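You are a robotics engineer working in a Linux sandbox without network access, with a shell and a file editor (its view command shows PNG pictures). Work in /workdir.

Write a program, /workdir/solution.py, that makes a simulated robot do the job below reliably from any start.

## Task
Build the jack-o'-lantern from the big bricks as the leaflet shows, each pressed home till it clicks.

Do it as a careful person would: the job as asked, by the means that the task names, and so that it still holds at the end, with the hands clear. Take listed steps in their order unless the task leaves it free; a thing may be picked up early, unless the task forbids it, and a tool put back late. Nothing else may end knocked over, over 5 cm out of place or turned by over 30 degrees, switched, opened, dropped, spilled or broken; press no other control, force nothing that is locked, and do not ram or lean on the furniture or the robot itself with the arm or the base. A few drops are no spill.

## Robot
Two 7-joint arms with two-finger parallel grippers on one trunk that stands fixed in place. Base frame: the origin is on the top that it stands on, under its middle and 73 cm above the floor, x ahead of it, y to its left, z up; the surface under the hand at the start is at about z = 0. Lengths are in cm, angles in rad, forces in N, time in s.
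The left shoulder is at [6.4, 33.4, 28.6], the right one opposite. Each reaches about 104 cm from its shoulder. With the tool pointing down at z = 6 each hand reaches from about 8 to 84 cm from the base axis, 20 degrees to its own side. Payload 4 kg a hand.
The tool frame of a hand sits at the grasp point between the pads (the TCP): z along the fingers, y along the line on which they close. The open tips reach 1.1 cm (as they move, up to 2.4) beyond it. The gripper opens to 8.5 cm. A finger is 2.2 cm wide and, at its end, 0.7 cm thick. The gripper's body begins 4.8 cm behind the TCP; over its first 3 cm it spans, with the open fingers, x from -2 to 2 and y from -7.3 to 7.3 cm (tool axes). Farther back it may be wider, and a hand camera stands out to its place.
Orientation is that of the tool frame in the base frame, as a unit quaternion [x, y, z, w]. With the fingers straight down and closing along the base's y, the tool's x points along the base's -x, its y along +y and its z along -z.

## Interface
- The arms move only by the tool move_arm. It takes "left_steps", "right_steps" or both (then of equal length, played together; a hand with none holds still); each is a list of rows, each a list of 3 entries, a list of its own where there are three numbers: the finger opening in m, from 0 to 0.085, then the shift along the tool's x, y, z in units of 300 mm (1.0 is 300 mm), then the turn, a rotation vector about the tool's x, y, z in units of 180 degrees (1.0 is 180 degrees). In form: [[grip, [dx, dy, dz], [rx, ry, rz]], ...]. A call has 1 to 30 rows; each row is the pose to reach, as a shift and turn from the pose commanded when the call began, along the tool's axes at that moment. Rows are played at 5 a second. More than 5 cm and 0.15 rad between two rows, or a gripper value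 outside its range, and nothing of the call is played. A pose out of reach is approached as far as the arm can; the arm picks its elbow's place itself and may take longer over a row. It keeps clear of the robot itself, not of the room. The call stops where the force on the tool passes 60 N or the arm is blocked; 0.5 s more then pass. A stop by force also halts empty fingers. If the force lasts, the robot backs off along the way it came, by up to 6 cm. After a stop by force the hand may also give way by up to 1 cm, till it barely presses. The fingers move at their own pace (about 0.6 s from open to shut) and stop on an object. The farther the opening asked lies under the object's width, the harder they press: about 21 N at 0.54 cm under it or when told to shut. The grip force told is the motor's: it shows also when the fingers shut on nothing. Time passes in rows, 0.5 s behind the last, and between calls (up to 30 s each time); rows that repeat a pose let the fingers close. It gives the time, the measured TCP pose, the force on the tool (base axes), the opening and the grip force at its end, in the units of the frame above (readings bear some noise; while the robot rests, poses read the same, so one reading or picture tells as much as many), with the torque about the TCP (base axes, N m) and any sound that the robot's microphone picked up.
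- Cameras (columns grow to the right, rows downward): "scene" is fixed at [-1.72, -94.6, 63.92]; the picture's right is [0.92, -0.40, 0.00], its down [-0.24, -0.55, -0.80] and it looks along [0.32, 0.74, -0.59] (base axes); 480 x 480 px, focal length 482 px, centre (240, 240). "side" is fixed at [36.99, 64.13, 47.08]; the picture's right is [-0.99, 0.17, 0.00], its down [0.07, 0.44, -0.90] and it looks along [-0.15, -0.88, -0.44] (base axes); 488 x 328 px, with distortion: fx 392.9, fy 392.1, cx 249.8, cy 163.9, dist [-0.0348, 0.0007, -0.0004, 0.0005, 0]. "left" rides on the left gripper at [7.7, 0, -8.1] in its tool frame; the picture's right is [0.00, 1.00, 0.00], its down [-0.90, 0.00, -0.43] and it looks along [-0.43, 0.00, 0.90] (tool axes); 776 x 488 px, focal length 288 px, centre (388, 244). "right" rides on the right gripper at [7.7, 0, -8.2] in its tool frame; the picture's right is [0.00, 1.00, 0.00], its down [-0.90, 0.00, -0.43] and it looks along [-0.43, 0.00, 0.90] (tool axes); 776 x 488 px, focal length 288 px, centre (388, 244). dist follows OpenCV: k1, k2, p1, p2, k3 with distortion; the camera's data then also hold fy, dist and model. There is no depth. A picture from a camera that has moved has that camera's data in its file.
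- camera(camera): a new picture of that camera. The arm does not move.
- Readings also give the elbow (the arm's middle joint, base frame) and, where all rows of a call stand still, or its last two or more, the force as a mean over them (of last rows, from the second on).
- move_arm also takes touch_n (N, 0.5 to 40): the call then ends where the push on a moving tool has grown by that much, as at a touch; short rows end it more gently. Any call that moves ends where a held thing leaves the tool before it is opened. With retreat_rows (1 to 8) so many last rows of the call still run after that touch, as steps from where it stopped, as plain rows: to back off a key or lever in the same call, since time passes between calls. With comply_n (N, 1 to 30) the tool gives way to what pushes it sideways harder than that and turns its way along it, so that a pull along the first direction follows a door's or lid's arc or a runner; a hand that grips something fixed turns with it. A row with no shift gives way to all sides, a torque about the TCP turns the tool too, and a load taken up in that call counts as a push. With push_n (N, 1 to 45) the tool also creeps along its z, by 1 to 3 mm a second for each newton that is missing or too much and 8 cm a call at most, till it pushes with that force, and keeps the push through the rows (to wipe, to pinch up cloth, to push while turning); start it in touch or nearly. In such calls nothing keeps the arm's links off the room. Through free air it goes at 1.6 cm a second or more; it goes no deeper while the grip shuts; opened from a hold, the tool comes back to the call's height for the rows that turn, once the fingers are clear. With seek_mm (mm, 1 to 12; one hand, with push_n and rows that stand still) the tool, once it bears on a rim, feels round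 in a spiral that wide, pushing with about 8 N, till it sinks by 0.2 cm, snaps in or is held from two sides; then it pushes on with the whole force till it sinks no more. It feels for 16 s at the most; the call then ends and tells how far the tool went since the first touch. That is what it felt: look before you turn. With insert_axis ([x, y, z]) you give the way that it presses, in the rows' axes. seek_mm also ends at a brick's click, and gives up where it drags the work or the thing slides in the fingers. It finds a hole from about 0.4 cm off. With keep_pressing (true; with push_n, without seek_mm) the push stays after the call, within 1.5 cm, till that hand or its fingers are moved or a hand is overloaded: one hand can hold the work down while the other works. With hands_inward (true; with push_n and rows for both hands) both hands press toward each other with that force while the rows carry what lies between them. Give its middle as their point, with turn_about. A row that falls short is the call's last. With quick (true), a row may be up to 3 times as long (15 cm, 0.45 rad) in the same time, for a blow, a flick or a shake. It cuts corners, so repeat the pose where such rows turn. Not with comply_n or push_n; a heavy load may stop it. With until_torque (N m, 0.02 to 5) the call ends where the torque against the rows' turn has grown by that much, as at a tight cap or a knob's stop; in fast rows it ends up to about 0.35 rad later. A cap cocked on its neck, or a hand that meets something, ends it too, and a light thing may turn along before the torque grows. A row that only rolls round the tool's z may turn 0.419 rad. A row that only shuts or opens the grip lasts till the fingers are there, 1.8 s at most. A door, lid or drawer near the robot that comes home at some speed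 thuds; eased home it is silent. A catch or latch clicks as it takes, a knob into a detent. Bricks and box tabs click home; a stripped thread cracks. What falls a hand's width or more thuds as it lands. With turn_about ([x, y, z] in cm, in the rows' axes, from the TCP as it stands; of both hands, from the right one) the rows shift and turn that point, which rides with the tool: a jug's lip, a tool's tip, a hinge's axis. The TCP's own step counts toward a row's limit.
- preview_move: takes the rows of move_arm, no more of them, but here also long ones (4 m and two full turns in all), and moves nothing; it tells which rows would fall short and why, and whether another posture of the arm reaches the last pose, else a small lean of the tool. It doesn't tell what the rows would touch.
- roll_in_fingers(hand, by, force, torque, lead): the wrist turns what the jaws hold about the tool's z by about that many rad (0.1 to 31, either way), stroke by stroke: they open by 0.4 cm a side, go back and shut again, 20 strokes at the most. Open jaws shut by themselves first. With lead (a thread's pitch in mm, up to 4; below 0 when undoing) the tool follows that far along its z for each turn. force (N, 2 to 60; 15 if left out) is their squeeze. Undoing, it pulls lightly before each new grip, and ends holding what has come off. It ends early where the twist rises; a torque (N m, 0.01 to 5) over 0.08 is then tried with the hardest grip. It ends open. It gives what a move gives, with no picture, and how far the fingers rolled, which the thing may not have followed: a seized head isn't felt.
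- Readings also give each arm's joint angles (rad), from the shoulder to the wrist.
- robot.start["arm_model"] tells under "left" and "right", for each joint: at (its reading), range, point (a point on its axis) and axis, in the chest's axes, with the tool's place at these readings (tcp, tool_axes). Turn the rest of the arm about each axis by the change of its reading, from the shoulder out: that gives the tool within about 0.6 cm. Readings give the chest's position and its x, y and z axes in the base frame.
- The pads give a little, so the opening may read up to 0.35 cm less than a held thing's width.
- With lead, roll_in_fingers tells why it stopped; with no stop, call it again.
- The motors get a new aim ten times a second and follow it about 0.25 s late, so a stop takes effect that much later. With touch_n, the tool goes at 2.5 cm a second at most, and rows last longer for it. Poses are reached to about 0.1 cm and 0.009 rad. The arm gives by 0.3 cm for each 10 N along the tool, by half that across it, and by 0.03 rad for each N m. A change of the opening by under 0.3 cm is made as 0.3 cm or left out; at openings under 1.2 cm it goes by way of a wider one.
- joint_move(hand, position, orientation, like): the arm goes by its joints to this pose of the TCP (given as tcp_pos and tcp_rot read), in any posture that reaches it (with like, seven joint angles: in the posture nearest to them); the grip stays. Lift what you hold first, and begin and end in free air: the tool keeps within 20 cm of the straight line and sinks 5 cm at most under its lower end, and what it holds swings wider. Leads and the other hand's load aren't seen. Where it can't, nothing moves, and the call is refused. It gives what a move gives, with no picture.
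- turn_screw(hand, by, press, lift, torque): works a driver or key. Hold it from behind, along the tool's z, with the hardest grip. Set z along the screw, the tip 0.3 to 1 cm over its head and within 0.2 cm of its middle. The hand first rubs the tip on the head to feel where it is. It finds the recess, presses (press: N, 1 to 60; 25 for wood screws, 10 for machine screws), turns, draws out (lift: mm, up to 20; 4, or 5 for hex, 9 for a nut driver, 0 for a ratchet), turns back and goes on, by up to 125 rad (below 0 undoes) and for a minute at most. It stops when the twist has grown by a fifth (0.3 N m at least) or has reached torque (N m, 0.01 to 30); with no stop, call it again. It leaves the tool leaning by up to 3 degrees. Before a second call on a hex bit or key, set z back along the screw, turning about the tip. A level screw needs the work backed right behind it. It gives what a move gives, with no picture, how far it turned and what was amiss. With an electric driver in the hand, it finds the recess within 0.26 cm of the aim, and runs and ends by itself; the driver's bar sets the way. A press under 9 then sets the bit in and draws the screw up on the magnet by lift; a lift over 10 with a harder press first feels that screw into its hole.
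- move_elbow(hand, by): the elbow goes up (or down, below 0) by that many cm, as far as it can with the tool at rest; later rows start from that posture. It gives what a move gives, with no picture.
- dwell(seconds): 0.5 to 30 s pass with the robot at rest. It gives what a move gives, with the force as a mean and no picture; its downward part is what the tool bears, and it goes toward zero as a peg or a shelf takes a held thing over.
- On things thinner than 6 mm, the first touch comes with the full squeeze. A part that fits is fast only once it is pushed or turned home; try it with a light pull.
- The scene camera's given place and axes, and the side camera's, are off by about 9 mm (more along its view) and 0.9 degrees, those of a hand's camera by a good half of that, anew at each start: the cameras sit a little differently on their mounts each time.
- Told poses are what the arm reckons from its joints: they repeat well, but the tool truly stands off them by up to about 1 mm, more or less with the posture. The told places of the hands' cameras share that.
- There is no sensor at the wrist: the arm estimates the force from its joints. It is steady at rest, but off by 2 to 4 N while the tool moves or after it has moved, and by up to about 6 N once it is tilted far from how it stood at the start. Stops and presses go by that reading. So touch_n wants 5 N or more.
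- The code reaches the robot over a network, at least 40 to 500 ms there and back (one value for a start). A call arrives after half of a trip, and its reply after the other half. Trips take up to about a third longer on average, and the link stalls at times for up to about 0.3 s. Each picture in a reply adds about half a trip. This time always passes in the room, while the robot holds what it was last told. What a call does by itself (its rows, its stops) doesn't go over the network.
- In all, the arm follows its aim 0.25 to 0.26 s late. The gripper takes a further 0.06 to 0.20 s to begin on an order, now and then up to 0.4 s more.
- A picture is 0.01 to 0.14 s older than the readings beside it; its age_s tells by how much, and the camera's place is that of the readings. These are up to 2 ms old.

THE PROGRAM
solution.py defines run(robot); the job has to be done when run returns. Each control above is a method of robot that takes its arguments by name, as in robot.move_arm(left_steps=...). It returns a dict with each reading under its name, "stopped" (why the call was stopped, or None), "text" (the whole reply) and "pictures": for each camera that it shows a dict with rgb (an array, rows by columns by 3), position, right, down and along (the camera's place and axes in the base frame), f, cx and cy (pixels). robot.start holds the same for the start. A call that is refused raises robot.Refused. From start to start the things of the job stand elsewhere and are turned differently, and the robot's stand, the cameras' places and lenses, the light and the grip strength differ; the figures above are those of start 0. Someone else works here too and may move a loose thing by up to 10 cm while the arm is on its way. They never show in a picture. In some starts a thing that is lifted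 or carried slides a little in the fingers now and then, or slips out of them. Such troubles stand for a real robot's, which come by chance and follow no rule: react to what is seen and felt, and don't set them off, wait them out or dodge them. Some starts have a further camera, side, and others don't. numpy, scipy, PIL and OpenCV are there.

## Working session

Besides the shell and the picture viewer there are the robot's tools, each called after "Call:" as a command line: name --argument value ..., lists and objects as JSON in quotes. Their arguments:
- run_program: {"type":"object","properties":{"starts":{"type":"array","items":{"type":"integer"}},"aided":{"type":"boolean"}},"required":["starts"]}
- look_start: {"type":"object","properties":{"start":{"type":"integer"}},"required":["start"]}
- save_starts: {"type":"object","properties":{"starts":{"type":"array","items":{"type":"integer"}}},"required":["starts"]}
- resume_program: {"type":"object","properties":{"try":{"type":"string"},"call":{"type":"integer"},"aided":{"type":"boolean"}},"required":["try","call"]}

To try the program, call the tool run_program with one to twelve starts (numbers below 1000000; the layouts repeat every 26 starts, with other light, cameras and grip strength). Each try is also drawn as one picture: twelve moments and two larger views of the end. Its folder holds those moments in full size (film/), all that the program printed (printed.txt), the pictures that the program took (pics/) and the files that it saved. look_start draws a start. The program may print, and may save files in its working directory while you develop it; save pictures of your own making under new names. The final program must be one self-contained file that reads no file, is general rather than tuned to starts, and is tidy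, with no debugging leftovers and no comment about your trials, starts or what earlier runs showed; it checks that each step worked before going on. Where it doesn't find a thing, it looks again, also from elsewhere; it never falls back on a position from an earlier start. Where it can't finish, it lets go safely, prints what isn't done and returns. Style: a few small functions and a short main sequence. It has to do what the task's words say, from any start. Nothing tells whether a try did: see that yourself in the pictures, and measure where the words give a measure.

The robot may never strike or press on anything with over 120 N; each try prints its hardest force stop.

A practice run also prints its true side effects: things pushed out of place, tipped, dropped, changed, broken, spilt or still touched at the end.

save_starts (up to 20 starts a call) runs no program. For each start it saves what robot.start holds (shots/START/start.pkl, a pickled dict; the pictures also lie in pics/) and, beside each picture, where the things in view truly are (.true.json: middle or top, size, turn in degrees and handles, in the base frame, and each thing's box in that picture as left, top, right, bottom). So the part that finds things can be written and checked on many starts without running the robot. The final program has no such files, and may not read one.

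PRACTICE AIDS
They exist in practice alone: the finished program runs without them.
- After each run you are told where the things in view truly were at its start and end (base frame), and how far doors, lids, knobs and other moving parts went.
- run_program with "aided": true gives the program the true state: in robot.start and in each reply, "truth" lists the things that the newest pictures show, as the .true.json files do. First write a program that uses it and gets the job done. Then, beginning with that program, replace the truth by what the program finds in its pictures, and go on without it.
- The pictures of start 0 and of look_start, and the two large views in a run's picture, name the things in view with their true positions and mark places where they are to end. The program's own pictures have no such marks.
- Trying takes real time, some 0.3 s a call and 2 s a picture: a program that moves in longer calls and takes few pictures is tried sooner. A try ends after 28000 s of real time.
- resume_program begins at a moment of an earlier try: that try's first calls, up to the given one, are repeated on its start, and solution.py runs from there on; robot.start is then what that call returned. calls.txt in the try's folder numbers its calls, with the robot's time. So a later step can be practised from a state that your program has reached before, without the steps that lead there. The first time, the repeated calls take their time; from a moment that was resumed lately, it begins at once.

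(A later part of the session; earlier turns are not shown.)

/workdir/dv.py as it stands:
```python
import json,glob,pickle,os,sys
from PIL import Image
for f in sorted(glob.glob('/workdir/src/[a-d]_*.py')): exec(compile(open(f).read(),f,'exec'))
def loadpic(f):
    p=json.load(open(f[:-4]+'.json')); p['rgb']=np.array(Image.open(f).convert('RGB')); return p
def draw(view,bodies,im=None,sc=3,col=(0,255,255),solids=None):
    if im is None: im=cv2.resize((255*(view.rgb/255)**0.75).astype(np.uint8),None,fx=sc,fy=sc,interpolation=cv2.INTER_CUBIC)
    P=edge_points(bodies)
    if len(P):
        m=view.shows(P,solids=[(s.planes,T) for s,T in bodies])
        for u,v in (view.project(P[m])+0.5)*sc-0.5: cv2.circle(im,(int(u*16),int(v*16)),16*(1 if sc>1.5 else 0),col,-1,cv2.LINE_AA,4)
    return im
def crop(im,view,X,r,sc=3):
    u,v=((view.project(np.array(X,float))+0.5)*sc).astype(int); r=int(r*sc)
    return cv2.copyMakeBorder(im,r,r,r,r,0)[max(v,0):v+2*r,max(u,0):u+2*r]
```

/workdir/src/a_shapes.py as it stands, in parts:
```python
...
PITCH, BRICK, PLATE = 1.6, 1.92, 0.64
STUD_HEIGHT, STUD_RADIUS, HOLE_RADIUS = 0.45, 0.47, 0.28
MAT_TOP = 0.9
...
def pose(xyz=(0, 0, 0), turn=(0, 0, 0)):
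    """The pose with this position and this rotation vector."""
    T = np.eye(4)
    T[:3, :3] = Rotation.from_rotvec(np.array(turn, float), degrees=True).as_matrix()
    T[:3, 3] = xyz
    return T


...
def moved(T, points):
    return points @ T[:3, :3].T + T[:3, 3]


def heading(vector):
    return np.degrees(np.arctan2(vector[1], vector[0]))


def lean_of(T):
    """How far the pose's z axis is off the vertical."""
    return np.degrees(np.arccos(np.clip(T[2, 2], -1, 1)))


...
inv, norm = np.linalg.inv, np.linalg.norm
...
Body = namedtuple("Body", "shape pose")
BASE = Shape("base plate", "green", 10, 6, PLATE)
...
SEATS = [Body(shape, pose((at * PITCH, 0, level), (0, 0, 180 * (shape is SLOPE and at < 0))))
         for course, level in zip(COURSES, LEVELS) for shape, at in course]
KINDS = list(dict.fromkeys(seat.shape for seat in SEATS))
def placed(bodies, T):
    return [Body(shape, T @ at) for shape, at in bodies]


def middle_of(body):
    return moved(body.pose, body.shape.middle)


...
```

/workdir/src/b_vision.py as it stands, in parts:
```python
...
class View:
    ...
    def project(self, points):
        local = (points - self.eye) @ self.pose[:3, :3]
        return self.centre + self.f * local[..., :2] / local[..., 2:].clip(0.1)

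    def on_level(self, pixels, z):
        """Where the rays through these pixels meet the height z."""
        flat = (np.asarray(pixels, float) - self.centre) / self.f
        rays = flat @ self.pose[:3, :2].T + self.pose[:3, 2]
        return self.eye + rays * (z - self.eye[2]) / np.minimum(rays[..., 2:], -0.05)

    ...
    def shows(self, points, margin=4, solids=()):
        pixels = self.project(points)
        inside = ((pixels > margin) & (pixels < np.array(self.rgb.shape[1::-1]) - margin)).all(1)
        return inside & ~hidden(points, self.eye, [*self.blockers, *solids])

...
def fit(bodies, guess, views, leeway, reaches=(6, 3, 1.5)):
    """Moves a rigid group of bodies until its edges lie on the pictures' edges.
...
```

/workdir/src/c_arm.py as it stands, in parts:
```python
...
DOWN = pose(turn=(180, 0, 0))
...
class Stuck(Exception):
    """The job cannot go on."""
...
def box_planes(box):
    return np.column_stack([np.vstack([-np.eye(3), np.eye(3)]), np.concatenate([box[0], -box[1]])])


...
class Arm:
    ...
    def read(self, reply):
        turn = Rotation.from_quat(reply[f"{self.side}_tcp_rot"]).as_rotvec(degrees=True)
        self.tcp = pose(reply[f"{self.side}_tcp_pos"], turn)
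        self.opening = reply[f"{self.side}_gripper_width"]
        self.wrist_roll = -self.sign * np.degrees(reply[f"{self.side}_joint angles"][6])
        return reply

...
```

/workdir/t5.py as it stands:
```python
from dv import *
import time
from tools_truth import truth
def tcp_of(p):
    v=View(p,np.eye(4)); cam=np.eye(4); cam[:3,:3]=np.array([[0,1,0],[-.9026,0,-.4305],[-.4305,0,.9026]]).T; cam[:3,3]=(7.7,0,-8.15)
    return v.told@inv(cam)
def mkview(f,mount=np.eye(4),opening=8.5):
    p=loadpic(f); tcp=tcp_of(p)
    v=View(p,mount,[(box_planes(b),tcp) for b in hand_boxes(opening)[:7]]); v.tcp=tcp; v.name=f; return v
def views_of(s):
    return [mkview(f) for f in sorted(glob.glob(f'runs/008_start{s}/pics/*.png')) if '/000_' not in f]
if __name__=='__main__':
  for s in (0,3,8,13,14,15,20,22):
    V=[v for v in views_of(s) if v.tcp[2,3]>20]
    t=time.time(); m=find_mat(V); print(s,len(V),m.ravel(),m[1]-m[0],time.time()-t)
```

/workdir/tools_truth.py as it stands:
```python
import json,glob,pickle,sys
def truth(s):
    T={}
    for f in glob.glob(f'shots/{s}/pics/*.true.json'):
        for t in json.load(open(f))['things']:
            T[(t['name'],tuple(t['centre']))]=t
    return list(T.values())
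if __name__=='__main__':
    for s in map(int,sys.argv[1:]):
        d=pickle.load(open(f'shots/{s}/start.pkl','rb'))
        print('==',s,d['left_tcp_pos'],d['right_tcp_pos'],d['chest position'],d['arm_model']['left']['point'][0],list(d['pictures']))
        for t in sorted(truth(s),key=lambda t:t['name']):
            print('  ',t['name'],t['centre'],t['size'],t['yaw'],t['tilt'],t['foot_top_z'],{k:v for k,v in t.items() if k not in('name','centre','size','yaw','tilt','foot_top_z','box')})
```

View /workdir/tmp/a.png

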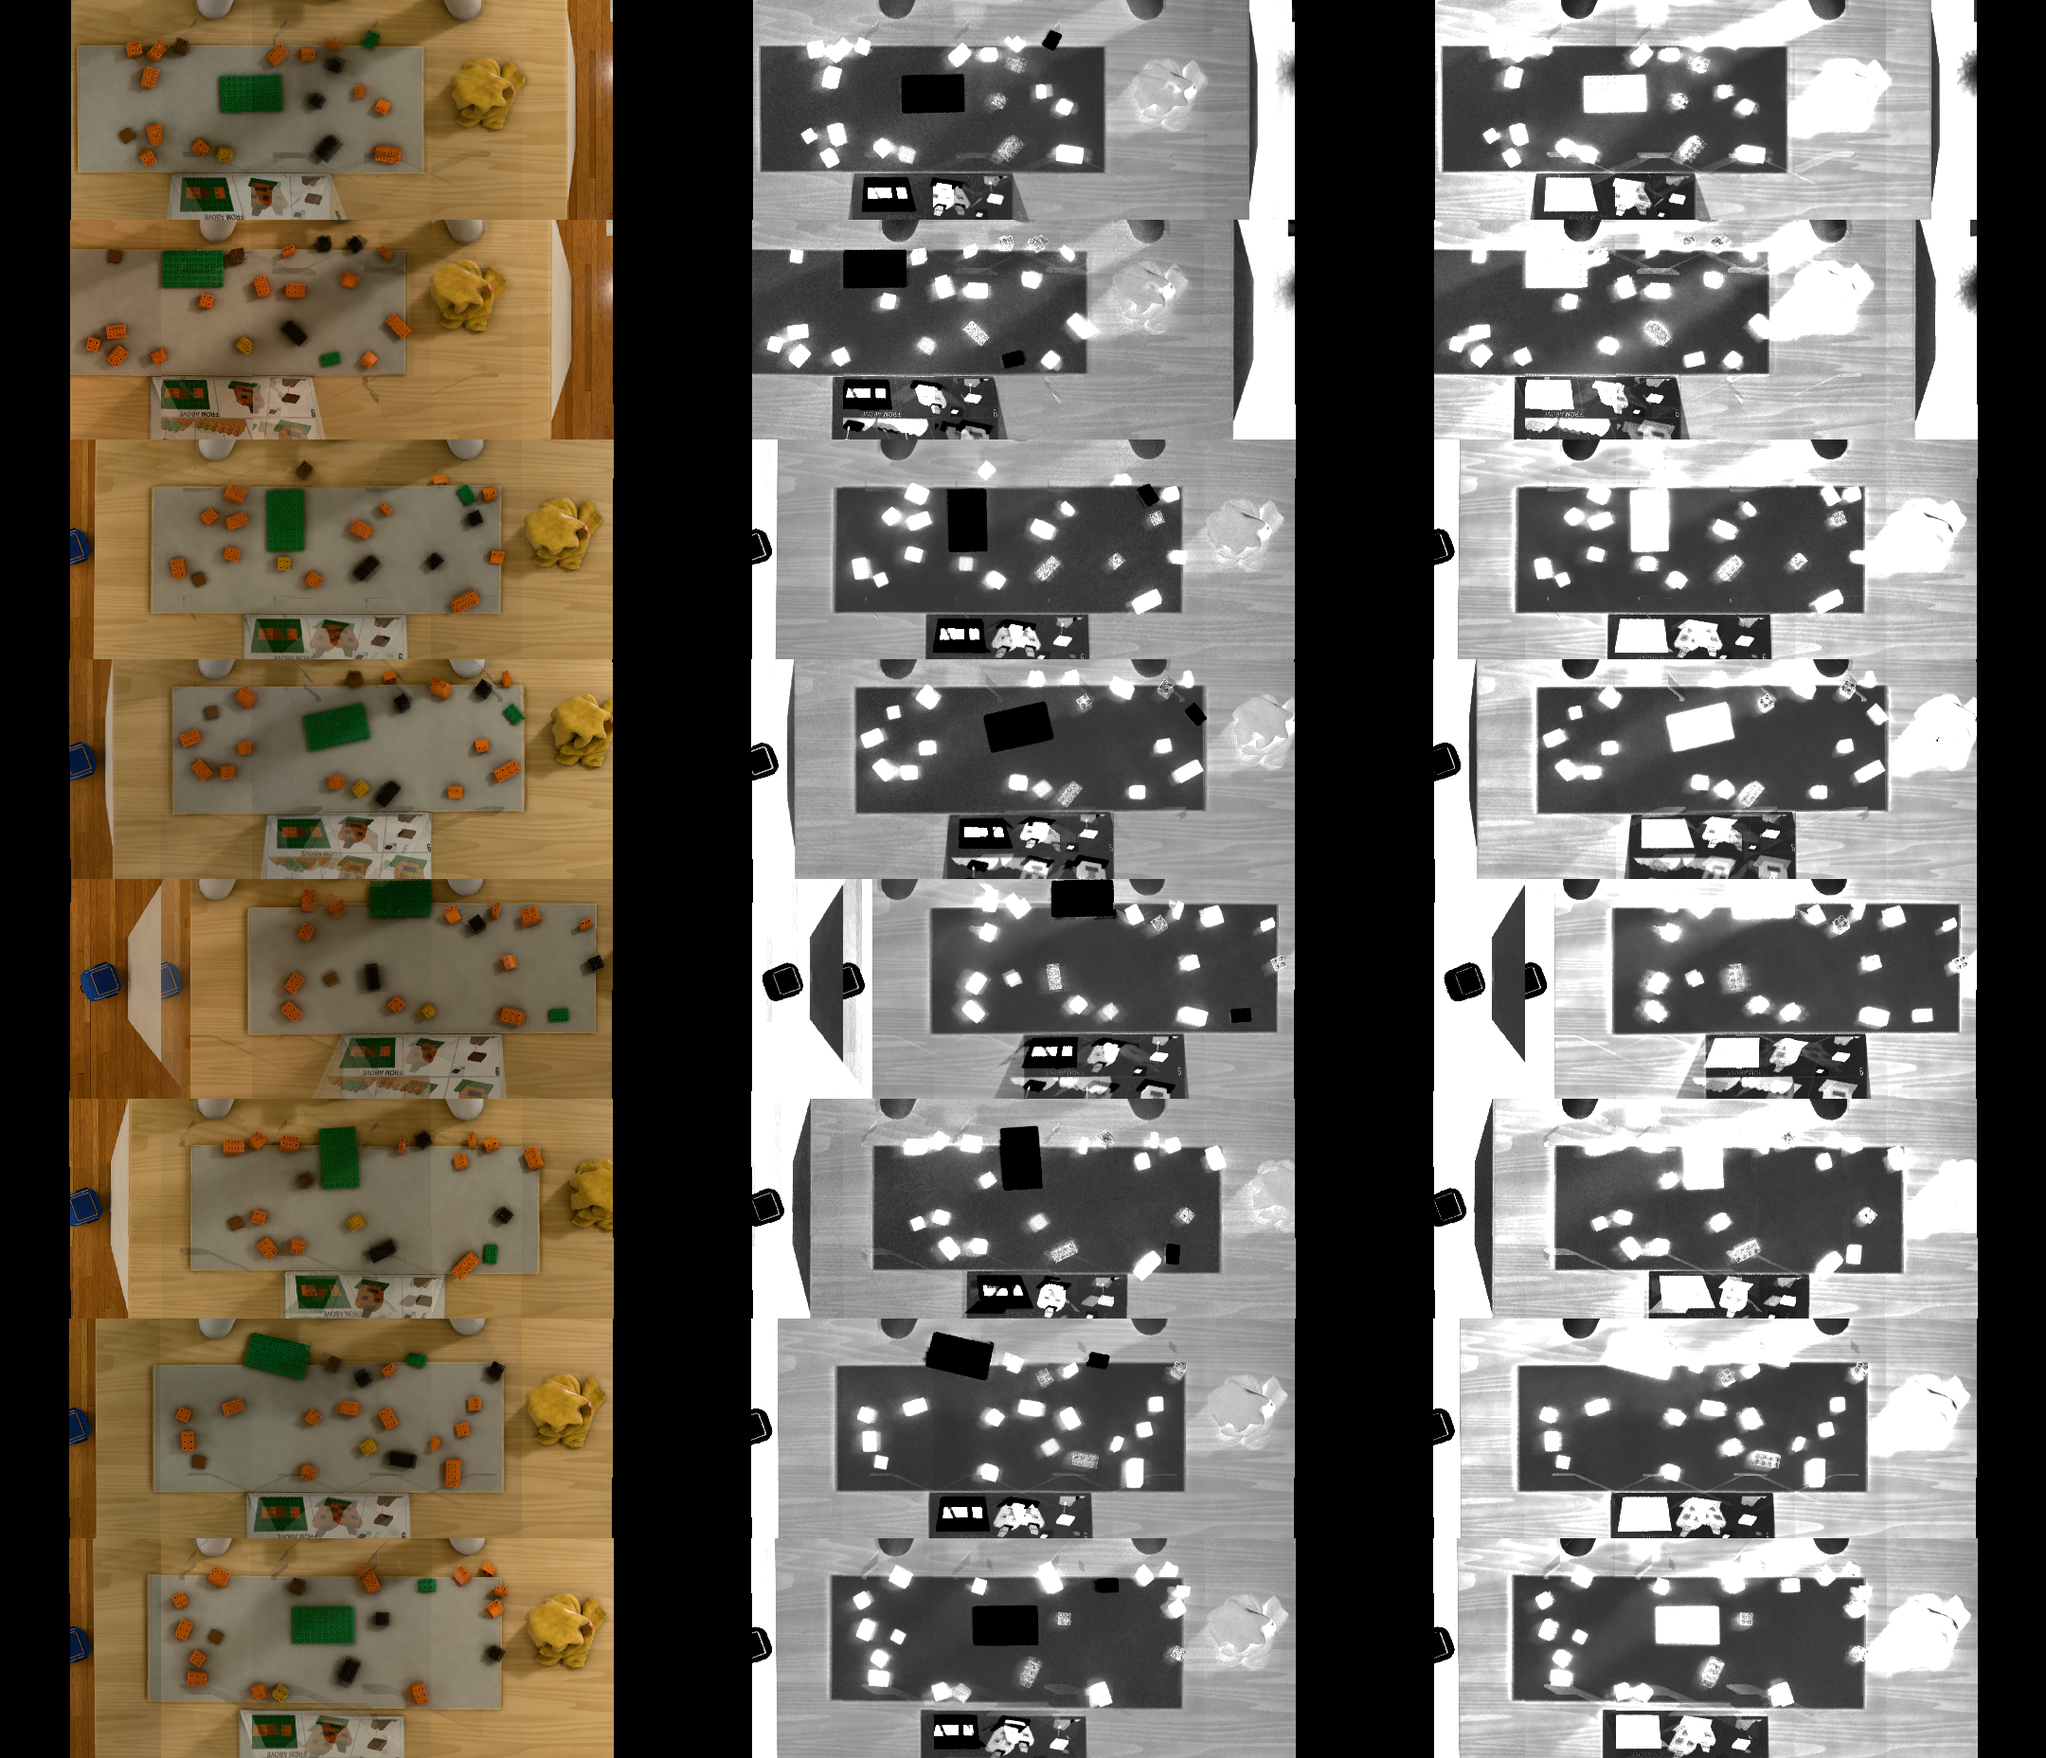

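```bash
cd /workdir && cat > src/d_room.py <<'E'


# ---------------------------------------------------------------- finding things

Sighting = namedtuple("Sighting", "body quality")
Guess = namedtuple("Guess", "score body odds leeway")
UPRIGHT, UPSIDE_DOWN = np.eye(4), DOWN
ON_END, ON_OTHER_END, ON_SIDE, ON_OTHER_SIDE = (pose(turn=t) for t in ((0, -90, 0), (0, 90, 0), (90, 0, 0), (-90, 0, 0)))


def tints(view):
    """Per pixel, against the picture's own grey and as logarithms: red over green, green over blue, and green."""
    log = np.log(view.rgb + 4)
    neutral = (np.ptp(log, axis=2) < 0.5) & (view.rgb[..., 1] > 50)
    red, green, blue = np.moveaxis(log - np.median(log[neutral] if neutral.any() else log[0], axis=0), 2, 0)
    return red - green, green - blue, green


def colour_masks(warm, deep, light):
    masks = {"green": warm < -0.35,
             "orange": (warm > 0.45) & (warm + light > -0.3),
             "yellow": (warm > 0.1) & (warm < 0.45) & (deep > 1.1) & (warm + light > -0.5),
             "dark": (warm > -0.35) & np.where(warm > 0.35, warm + light < -0.3, light < -1.15)}
    return {colour: cv2.morphologyEx(mask.astype(np.uint8), cv2.MORPH_OPEN, np.ones((3, 3))) > 0
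            for colour, mask in masks.items()}


def find_mat(views):
    """The low and the high corner of the largest grey rectangle on the wooden table."""
    xs, ys = np.arange(6, 64, 0.25), np.arange(-90, 90, 0.25)
    cells = np.stack(np.meshgrid(xs, ys, [MAT_TOP], indexing="ij"), -1).reshape(-1, 3)
    votes, weights = np.full(len(cells), -0.001), np.full(len(cells), 0.01)
    for view in views:
        warm, _, light = tints(view)
        use = np.flatnonzero(view.shows(cells))
        u, v = view.project(cells[use]).round().astype(int).T
        weight = (view.eye[2] / norm(cells[use] - view.eye, axis=1)) ** 6
        votes[use] += weight * np.select([(abs(warm - 0.1) > 0.25) | (light < -1), warm < 0.1], [-0.2, 1], -1.5)[v, u]
        weights[use] += weight
    sums = np.cumsum((votes / weights).reshape(len(xs), -1), axis=0)
    best = (0,)
    for near, far in itertools.combinations(range(len(xs)), 2):
        along = np.cumsum(sums[far] - sums[near])
        gain = along - np.minimum.accumulate(along)
        end = gain.argmax()
        best = max(best, (gain[end], near, along[:end + 1].argmin(), far, end))
    if best[0] < 10000:
        raise Stuck("the mat was not found")
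    return np.array([(xs[best[1]], ys[best[2]]), (xs[best[3]], ys[best[4]])]) + 0.125


def silhouette(view, body):
    return cv2.convexHull(view.project(moved(body.pose, body.shape.outline)).astype(np.float32))[:, 0]


def painted(size, polygon, grow=0):
    mask = cv2.fillConvexPoly(np.zeros(size, np.uint8), (polygon * 8).round().astype(np.int32), 1, shift=3)
    return cv2.dilate(mask, np.ones((2 * grow + 1,) * 2)) > 0


def largest_blob(mask):
    _, labels, stats, _ = cv2.connectedComponentsWithStats(mask.astype(np.uint8))
    return labels == stats[1:, cv2.CC_STAT_AREA].argmax() + 1


def rests(shape):
    """The different faces that a part can lie on."""
    if shape.height < BRICK:
        return [UPRIGHT] if shape is BASE else [UPRIGHT, UPSIDE_DOWN]
    return [UPRIGHT, UPSIDE_DOWN, ON_END, ON_SIDE, ON_OTHER_SIDE][:{4: 3, 2: 4, 1: 5}[shape.turns]]


def resting(shape, turn, xy, level):
    """The part in this orientation with its middle over xy and its lowest point at this level."""
    low = moved(turn, shape.outline - shape.middle)[:, 2].min()
    return Body(shape, pose((*xy, level - low)) @ turn @ pose(-shape.middle))


def best_cover(view, votes, origin, shape, rest, level, slant):
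    """Turns and shifts a resting part until its silhouette covers the most votes in a crop of the picture."""
    middle = origin + np.array(votes.shape[::-1]) / 2
    start = view.on_level(middle, middle_of(resting(shape, slant @ rest, (0, 0), level))[2])
    best = 0, None
    for yaw in np.arange(0, 360 / shape.turns if abs(rest[2, 2]) > 0.5 else 360, min(15, 36 / norm(shape.half))):
        turn = slant @ pose(turn=(0, 0, yaw)) @ rest
        outline = silhouette(view, resting(shape, turn, start[:2], level))
        corner = outline.min(0)
        size = np.ceil(outline.max(0) - corner).astype(int)[::-1] + 1
        if (size <= votes.shape).all():
            stencil = painted(size, outline - corner).astype(np.float32)
            _, cover, _, place = cv2.minMaxLoc(cv2.matchTemplate(votes, stencil, cv2.TM_CCORR))
            if cover > best[0]:
                best = cover, resting(shape, turn, view.on_level(middle + origin + place - corner, start[2])[:2], level)
    return best


def leeway_on_ground(T, leaning):
    """How far a resting part's pose may be off, in its own axes."""
    shifts, turns = ((1, 1, 0.1), (4, 4, 15)) if leaning else ((1, 1, 0.02), (0.3, 0.3, 15))
    axes = np.abs(T[:3, :3].T).round()
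    return np.concatenate([axes @ shifts, axes @ turns]).clip(0.02)


def footprint(body):
    return cv2.convexHull(moved(body.pose, body.shape.outline)[:, :2].astype(np.float32))


def overlap(a, b):
    """Whether two sightings contradict each other."""
    if BASE in (a.shape, b.shape):
        return a.shape is b.shape
    a, b = footprint(a), footprint(b)
    return cv2.intersectConvexConvex(a, b)[0] > 0.25 * min(cv2.contourArea(a), cv2.contourArea(b))


class Room:
    """What is known of the mat, the loose parts, the base plate and what has been built on it."""

    def __init__(self, views, posts):
        self.mat = (_, low), (far, high) = find_mat(views)
        self.sightings, self.built = [], []
        leaflet = np.array([(0, -22, 0), (12, 22, 32)]), pose((far + 0.5, (low + high) / 2, 0), (0, 20, 0))
        bracket = np.array([(-8, -3.5, 7), (8.2, 3.5, 50)]), np.eye(4)
        self.fixtures = [leaflet, bracket] + [(np.array([(-5, -2.1, 0), (5, 2.1, 45)]), pose((*post, 0), (0, 0, yaw)))
                                              for post in posts for yaw in (0, 45, 90, 135)]

    def parts(self, *shapes):
        return [body for body, _ in self.sightings if body.shape in (shapes or KINDS)]

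    def site(self):
        return next((body.pose for body in self.parts(BASE)), None)

    def group(self, shape=BASE):
        return [Body(shape, np.eye(4)), *(self.built if shape is BASE else [])]

    def forget(self, body):
        self.sightings = [old for old in self.sightings if not overlap(old.body, body)]

    def note(self, body, quality):
        """Takes a sighting over unless a much better one contradicts it."""
        if all(quality > 0.7 * old.quality for old in self.sightings if overlap(old.body, body)):
            self.forget(body)
            self.sightings.append(Sighting(body, quality))

    def inside_mat(self, xy):
        """How far points are inside the mat's edge; negative outside."""
        return np.minimum(xy - self.mat[0], self.mat[1] - xy).min(-1)

    def supports(self, xy, shape):
        """The level and the slant of each way in which a part may be supported there."""
        depth, radius = self.inside_mat(xy), norm(shape.half)
        out = [(level, UPRIGHT) for level, may in ((MAT_TOP, depth > -1.5), (0, depth < 0)) if may]
        if -radius - 1 < depth < 1.5:
            edge = np.concatenate([xy - self.mat[0], self.mat[1] - xy]).argmin()
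            axis = np.array([(0, -1, 0), (1, 0, 0), (0, 1, 0), (-1, 0, 0)][edge])
            out += [(0, pose(turn=axis * slope / radius)) for slope in (32, 52)]
        if shape is not BASE and any(cv2.pointPolygonTest(footprint(plate), xy, False) > 0 for plate in self.parts(BASE)):
            out.append((MAT_TOP + PLATE + STUD_HEIGHT, UPRIGHT))
        return out

    def judged(self, view, focus):
        """The pixels that show the table near the mat, and near the focus if there is one."""
        rows, cols = view.rgb.shape[:2]
        grid = np.stack(np.meshgrid(np.arange(2, cols, 4), np.arange(2, rows, 4)), -1)
        points = view.on_level(grid.reshape(-1, 2), MAT_TOP)
        good = (self.inside_mat(points[:, :2]) > -16) & (norm(points - view.eye, axis=1) < 1.7 * view.eye[2])
        if focus is not None:
            good &= norm(points[:, :2] - focus[:2], axis=1) < 14
        good[good] = view.shows(points[good], 0, [(box_planes(box), at) for box, at in self.fixtures])
        small = good.reshape(grid.shape[:2]).astype(np.uint8)
        return cv2.resize(small, (cols, rows), interpolation=cv2.INTER_NEAREST) > 0

    def guesses(self, view, votes, blob, shapes):
        """The kinds of part and ways of resting whose silhouettes explain a blob best."""
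        x, y, width, height = cv2.boundingRect(blob.astype(np.uint8))
        where = view.on_level((x + width / 2, y + height / 2), 1.5)
        pad = int(1.5 * view.scale_at(where))
        crop = np.pad(votes, pad)[y:y + height + 2 * pad, x:x + width + 2 * pad]
        out = []
        for shape in shapes:
            for (level, slant), rest in itertools.product(self.supports(where[:2], shape), rests(shape)):
                cover, body = best_cover(view, crop, np.array([x, y]) - pad, shape, rest, level, slant)
                odds = (1 if rest is UPRIGHT else 0.85) * (1 if slant is UPRIGHT else 0.95)
                if body:
                    out.append(Guess(cover * odds, body, odds, leeway_on_ground(body.pose, slant is not UPRIGHT)))
        return sorted(out, key=lambda guess: -guess.score)[:10]

    def identify(self, view, votes, blob, shapes):
        """The part that explains a blob best, with the share of its edges that were found."""
        best = 0, None, 0
        for _, (shape, at), odds, leeway in self.guesses(view, votes, blob, shapes):
            scale = view.scale_at(at[:3, 3])
            for flip in (0, 180)[:1 + (shape is BASE)]:
                result = fit(self.group(shape), at @ pose(turn=(0, 0, flip)), [view], leeway, (max(4, 0.4 * scale), 3, 1.5))
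                body = Body(shape, result.pose)
                cover = votes[painted(votes.shape, silhouette(view, body))].sum() / scale ** 2
                score = odds * (cover + 0.06 * (result.found - result.missing))
                if score > best[0]:
                    best = score, body, result.found / (result.found + result.missing + 1)
        return best[1:]

    def update(self, view, focus=None, shapes=(BASE, *KINDS)):
        """Finds the parts in a picture, and forgets those that are plainly no longer where they were."""
        warm, deep, light = tints(view)
        usable = self.judged(view, focus)
        for colour, mask in colour_masks(warm, deep, light).items():
            kinds = [shape for shape in shapes if colour == shape.colour.replace("black", "dark").replace("brown", "dark")]
            for body in self.parts(*kinds) if kinds else []:
                patch = painted(mask.shape, silhouette(view, body)) & usable
                if patch.sum() > 0.7 * cv2.contourArea(silhouette(view, body)) and mask[patch].mean() < 0.2:
                    self.forget(body)
            while kinds and (mask & usable).any():
                blob = largest_blob(mask & usable)
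                if blob.sum() < 2.5 * (view.f / view.eye[2]) ** 2:
                    break
                if colour == "dark":
                    kinds = [shape for shape in shapes if shape.colour == ("brown" if np.median(warm[blob]) > 0.36 else "black")]
                body, share = self.identify(view, (usable * (2 * mask - 1)).astype(np.float32), blob, kinds)
                if body is None:
                    mask = mask & ~blob
                    continue
                outline = silhouette(view, body)
                patch = painted(mask.shape, outline, 2)
                shown = (painted(mask.shape, outline) & usable).sum() / cv2.contourArea(outline)
                fringe = mask[painted(mask.shape, outline, 5) & ~patch].mean()
                if DEBUG is not None: DEBUG.append((body,share,shown,fringe,np.median(warm[blob]),np.median(light[blob])))
                if share > 0.4 and shown > (0.5 if body.shape is BASE else 0.85) and fringe < 0.4:
                    self.note(body, view.scale_at(body.pose[:3, 3]) * share * min(shown, 1) ** 2)
                mask = mask & ~(patch if fringe < 0.4 and (patch & blob).any() else blob)
                usable = usable & ~(patch & (body.shape is not BASE))
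            if colour == "green" and self.site() is not None:
                for body in placed(self.built, self.site()):
                    usable = usable & ~painted(mask.shape, silhouette(view, body), 4)
DEBUG=None
E
python - <<'E'
import re
s=open('/workdir/src/b_vision.py').read()
s=s.replace('''    def on_level(self''','''    def scale_at(self, point):
        """Pixels per cm at this point."""
        return self.f / max((point - self.eye) @ self.pose[:3, 2], 1)

    def on_level(self''')
open('/workdir/src/b_vision.py','w').write(s)
E
cat > t7.py <<'E'
import dv
from t5 import *
posts=[np.zeros(2),np.array([6.4,33.4]),np.array([6.4,-33.4])]
def desc(b): 
    m=middle_of(b); return f"{b.shape.name:16s} {m.round(1)} yaw {heading(b.pose[:3,0]):.0f} lean {lean_of(b.pose):.0f}"
if __name__=='__main__':
  for s in map(int,sys.argv[1:]):
    V=views_of(s); S=[v for v in V if v.tcp[2,3]>20]
    room=Room(S,posts); print('==',s,room.mat.ravel())
    ims=[]
    for v in V:
        dv.DEBUG=[]; t=time.time(); room.update(v)
        im=draw(v,[],sc=1)
        for b,share,shown,fringe,w,l in dv.DEBUG:
            ok=share>0.4 and shown>(0.5 if b.shape is BASE else 0.85) and fringe<0.4
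            draw(v,[b],im,1,(0,255,255) if ok else (255,0,255))
            u,vv=v.project(middle_of(b)).astype(int); cv2.putText(im,f"{b.shape.name[0]}{b.shape.name[-3:]} {share:.2f} {lean_of(b.pose):.0f}",(u-30,vv-18),0,0.38,(255,255,255) if ok else (255,0,255),1,cv2.LINE_AA)
        ims.append(im); print(v.name[-14:],f'{time.time()-t:.1f}',end='; ')
    print()
    T=truth(s)
    for b,q in sorted(room.sightings,key=lambda x:x.body.shape.name):
        t=min(T,key=lambda t:norm(np.array(t['centre'][:2])-middle_of(b)[:2]))
        d=norm(np.array(t['centre'][:2])-middle_of(b)[:2])
        print(desc(b),f'q{q:.1f}', (t['name'],t['size'],round(d,1),t['yaw'],t['tilt']) if d<2 else '')
    from collections import Counter
    print('diff',Counter(b.shape.name for b in room.parts())-Counter(b.shape.name for b in SEATS),Counter(b.shape.name for b in SEATS)-Counter(b.shape.name for b in room.parts()))
    ims+= [ims[0]*0]*(-len(ims)%3)
    Image.fromarray(np.vstack([np.hstack(ims[k:k+3]) for k in range(0,len(ims),3)])).save(f'tmp/det{s}.png')
E
python t7.py 14
```

```text
== 14 [ 12.625 -24.375  46.375  66.875]
s/010_left.png 1.7; s/012_left.png 1.5; s/015_left.png 2.3; s/019_left.png 0.9; s/024_left.png 1.4; s/029_left.png 1.5; s/034_left.png 1.5; /039_right.png 0.1; /041_right.png 0.9; /044_right.png 2.6; /047_right.png 1.2; /053_right.png 2.6; 
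base plate       [11.2 15.7  1.2] yaw -89 lean 7 q9.2 ('green base plate', [16.0, 9.6, 1.1], np.float64(0.7), -88.0, 8)
black 2x2        [18.1 36.2  1.9] yaw 34 lean 0 q11.8 ('black two-by-two brick', [3.2, 3.2, 2.3], np.float64(1.0), 35.0, 0)
black 2x2        [28.6 67.3  1.9] yaw 23 lean 0 q17.0 ('black two-by-two brick', [3.2, 3.2, 2.3], np.float64(0.2), 23.0, 0)
black 2x4        [31.7  8.9  1.9] yaw 7 lean 0 q11.4 ('black two-by-four brick', [6.4, 3.2, 2.3], np.float64(0.5), -173.0, 0)
brown 2x2        [3.5 8.7 1. ] yaw 65 lean 0 q6.2 
brown tile       [32.3 -2.6  1.2] yaw 24 lean 0 q11.8 
green 2x3 plate  [41.9 57.9  1.2] yaw 94 lean 0 q14.4 
orange 2x1       [14.8 40.9  1.9] yaw 67 lean 0 q9.9 ('orange one-by-two brick', [3.2, 1.6, 2.3], np.float64(0.7), -23.0, 0)
orange 2x1       [41.4 43.4  1.9] yaw 77 lean 0 q13.2 
orange 2x1       [18.7 64.7  1.9] yaw 22 lean 0 q14.7 ('orange one-by-two brick', [3.2, 1.6, 2.3], np.float64(0.3), -68.0, 0)
orange 2x2       [38.9 15.   1.9] yaw 47 lean 0 q14.1 ('orange two-by-two brick', [3.2, 3.2, 2.3], np.float64(0.3), 48.0, 0)
orange 2x2       [20.2 -9.6  1.9] yaw 66 lean 0 q12.3 ('orange two-by-two brick', [3.2, 3.2, 2.3], np.float64(0.1), -24.0, 0)
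orange 2x2       [14.1 -1.2  1.9] yaw 36 lean 0 q11.5 ('orange two-by-two brick', [3.2, 3.2, 2.3], np.float64(0.1), -54.0, 0)
orange 2x3       [16.7 50.3  1.9] yaw 106 lean 0 q10.4 ('orange two-by-three brick', [4.8, 3.2, 2.3], np.float64(0.6), 106.0, 0)
orange 2x3       [ 40.3 -13.3   1.9] yaw 48 lean 0 q14.6 ('orange two-by-three brick', [4.8, 3.2, 2.3], np.float64(0.2), 48.0, 0)
orange 2x3       [ 33.1 -12.7   1.8] yaw 146 lean 0 q13.7 ('orange two-by-three brick', [4.8, 3.2, 2.3], np.float64(0.2), -34.0, 0)
orange 2x3       [11.6 -9.   1.3] yaw 171 lean 15 q10.1 ('orange two-by-three brick', [4.8, 3.2, 2.3], np.float64(0.1), 171.0, 15)
orange slope     [15.9 29.6  1.9] yaw 27 lean 0 q7.7 ('orange two-by-two sloped brick', [3.2, 3.2, 2.3], np.float64(0.9), 27.0, 0)
orange slope     [27.9 44.1  1.9] yaw 107 lean 0 q9.5 
yellow 2x2       [40.8 23.8  1.9] yaw 41 lean 0 q15.9 ('yellow two-by-two brick', [3.2, 3.2, 2.3], np.float64(0.4), -139.0, 0)
diff Counter({'orange 2x1': 1}) Counter({'orange 2x4': 1})
```

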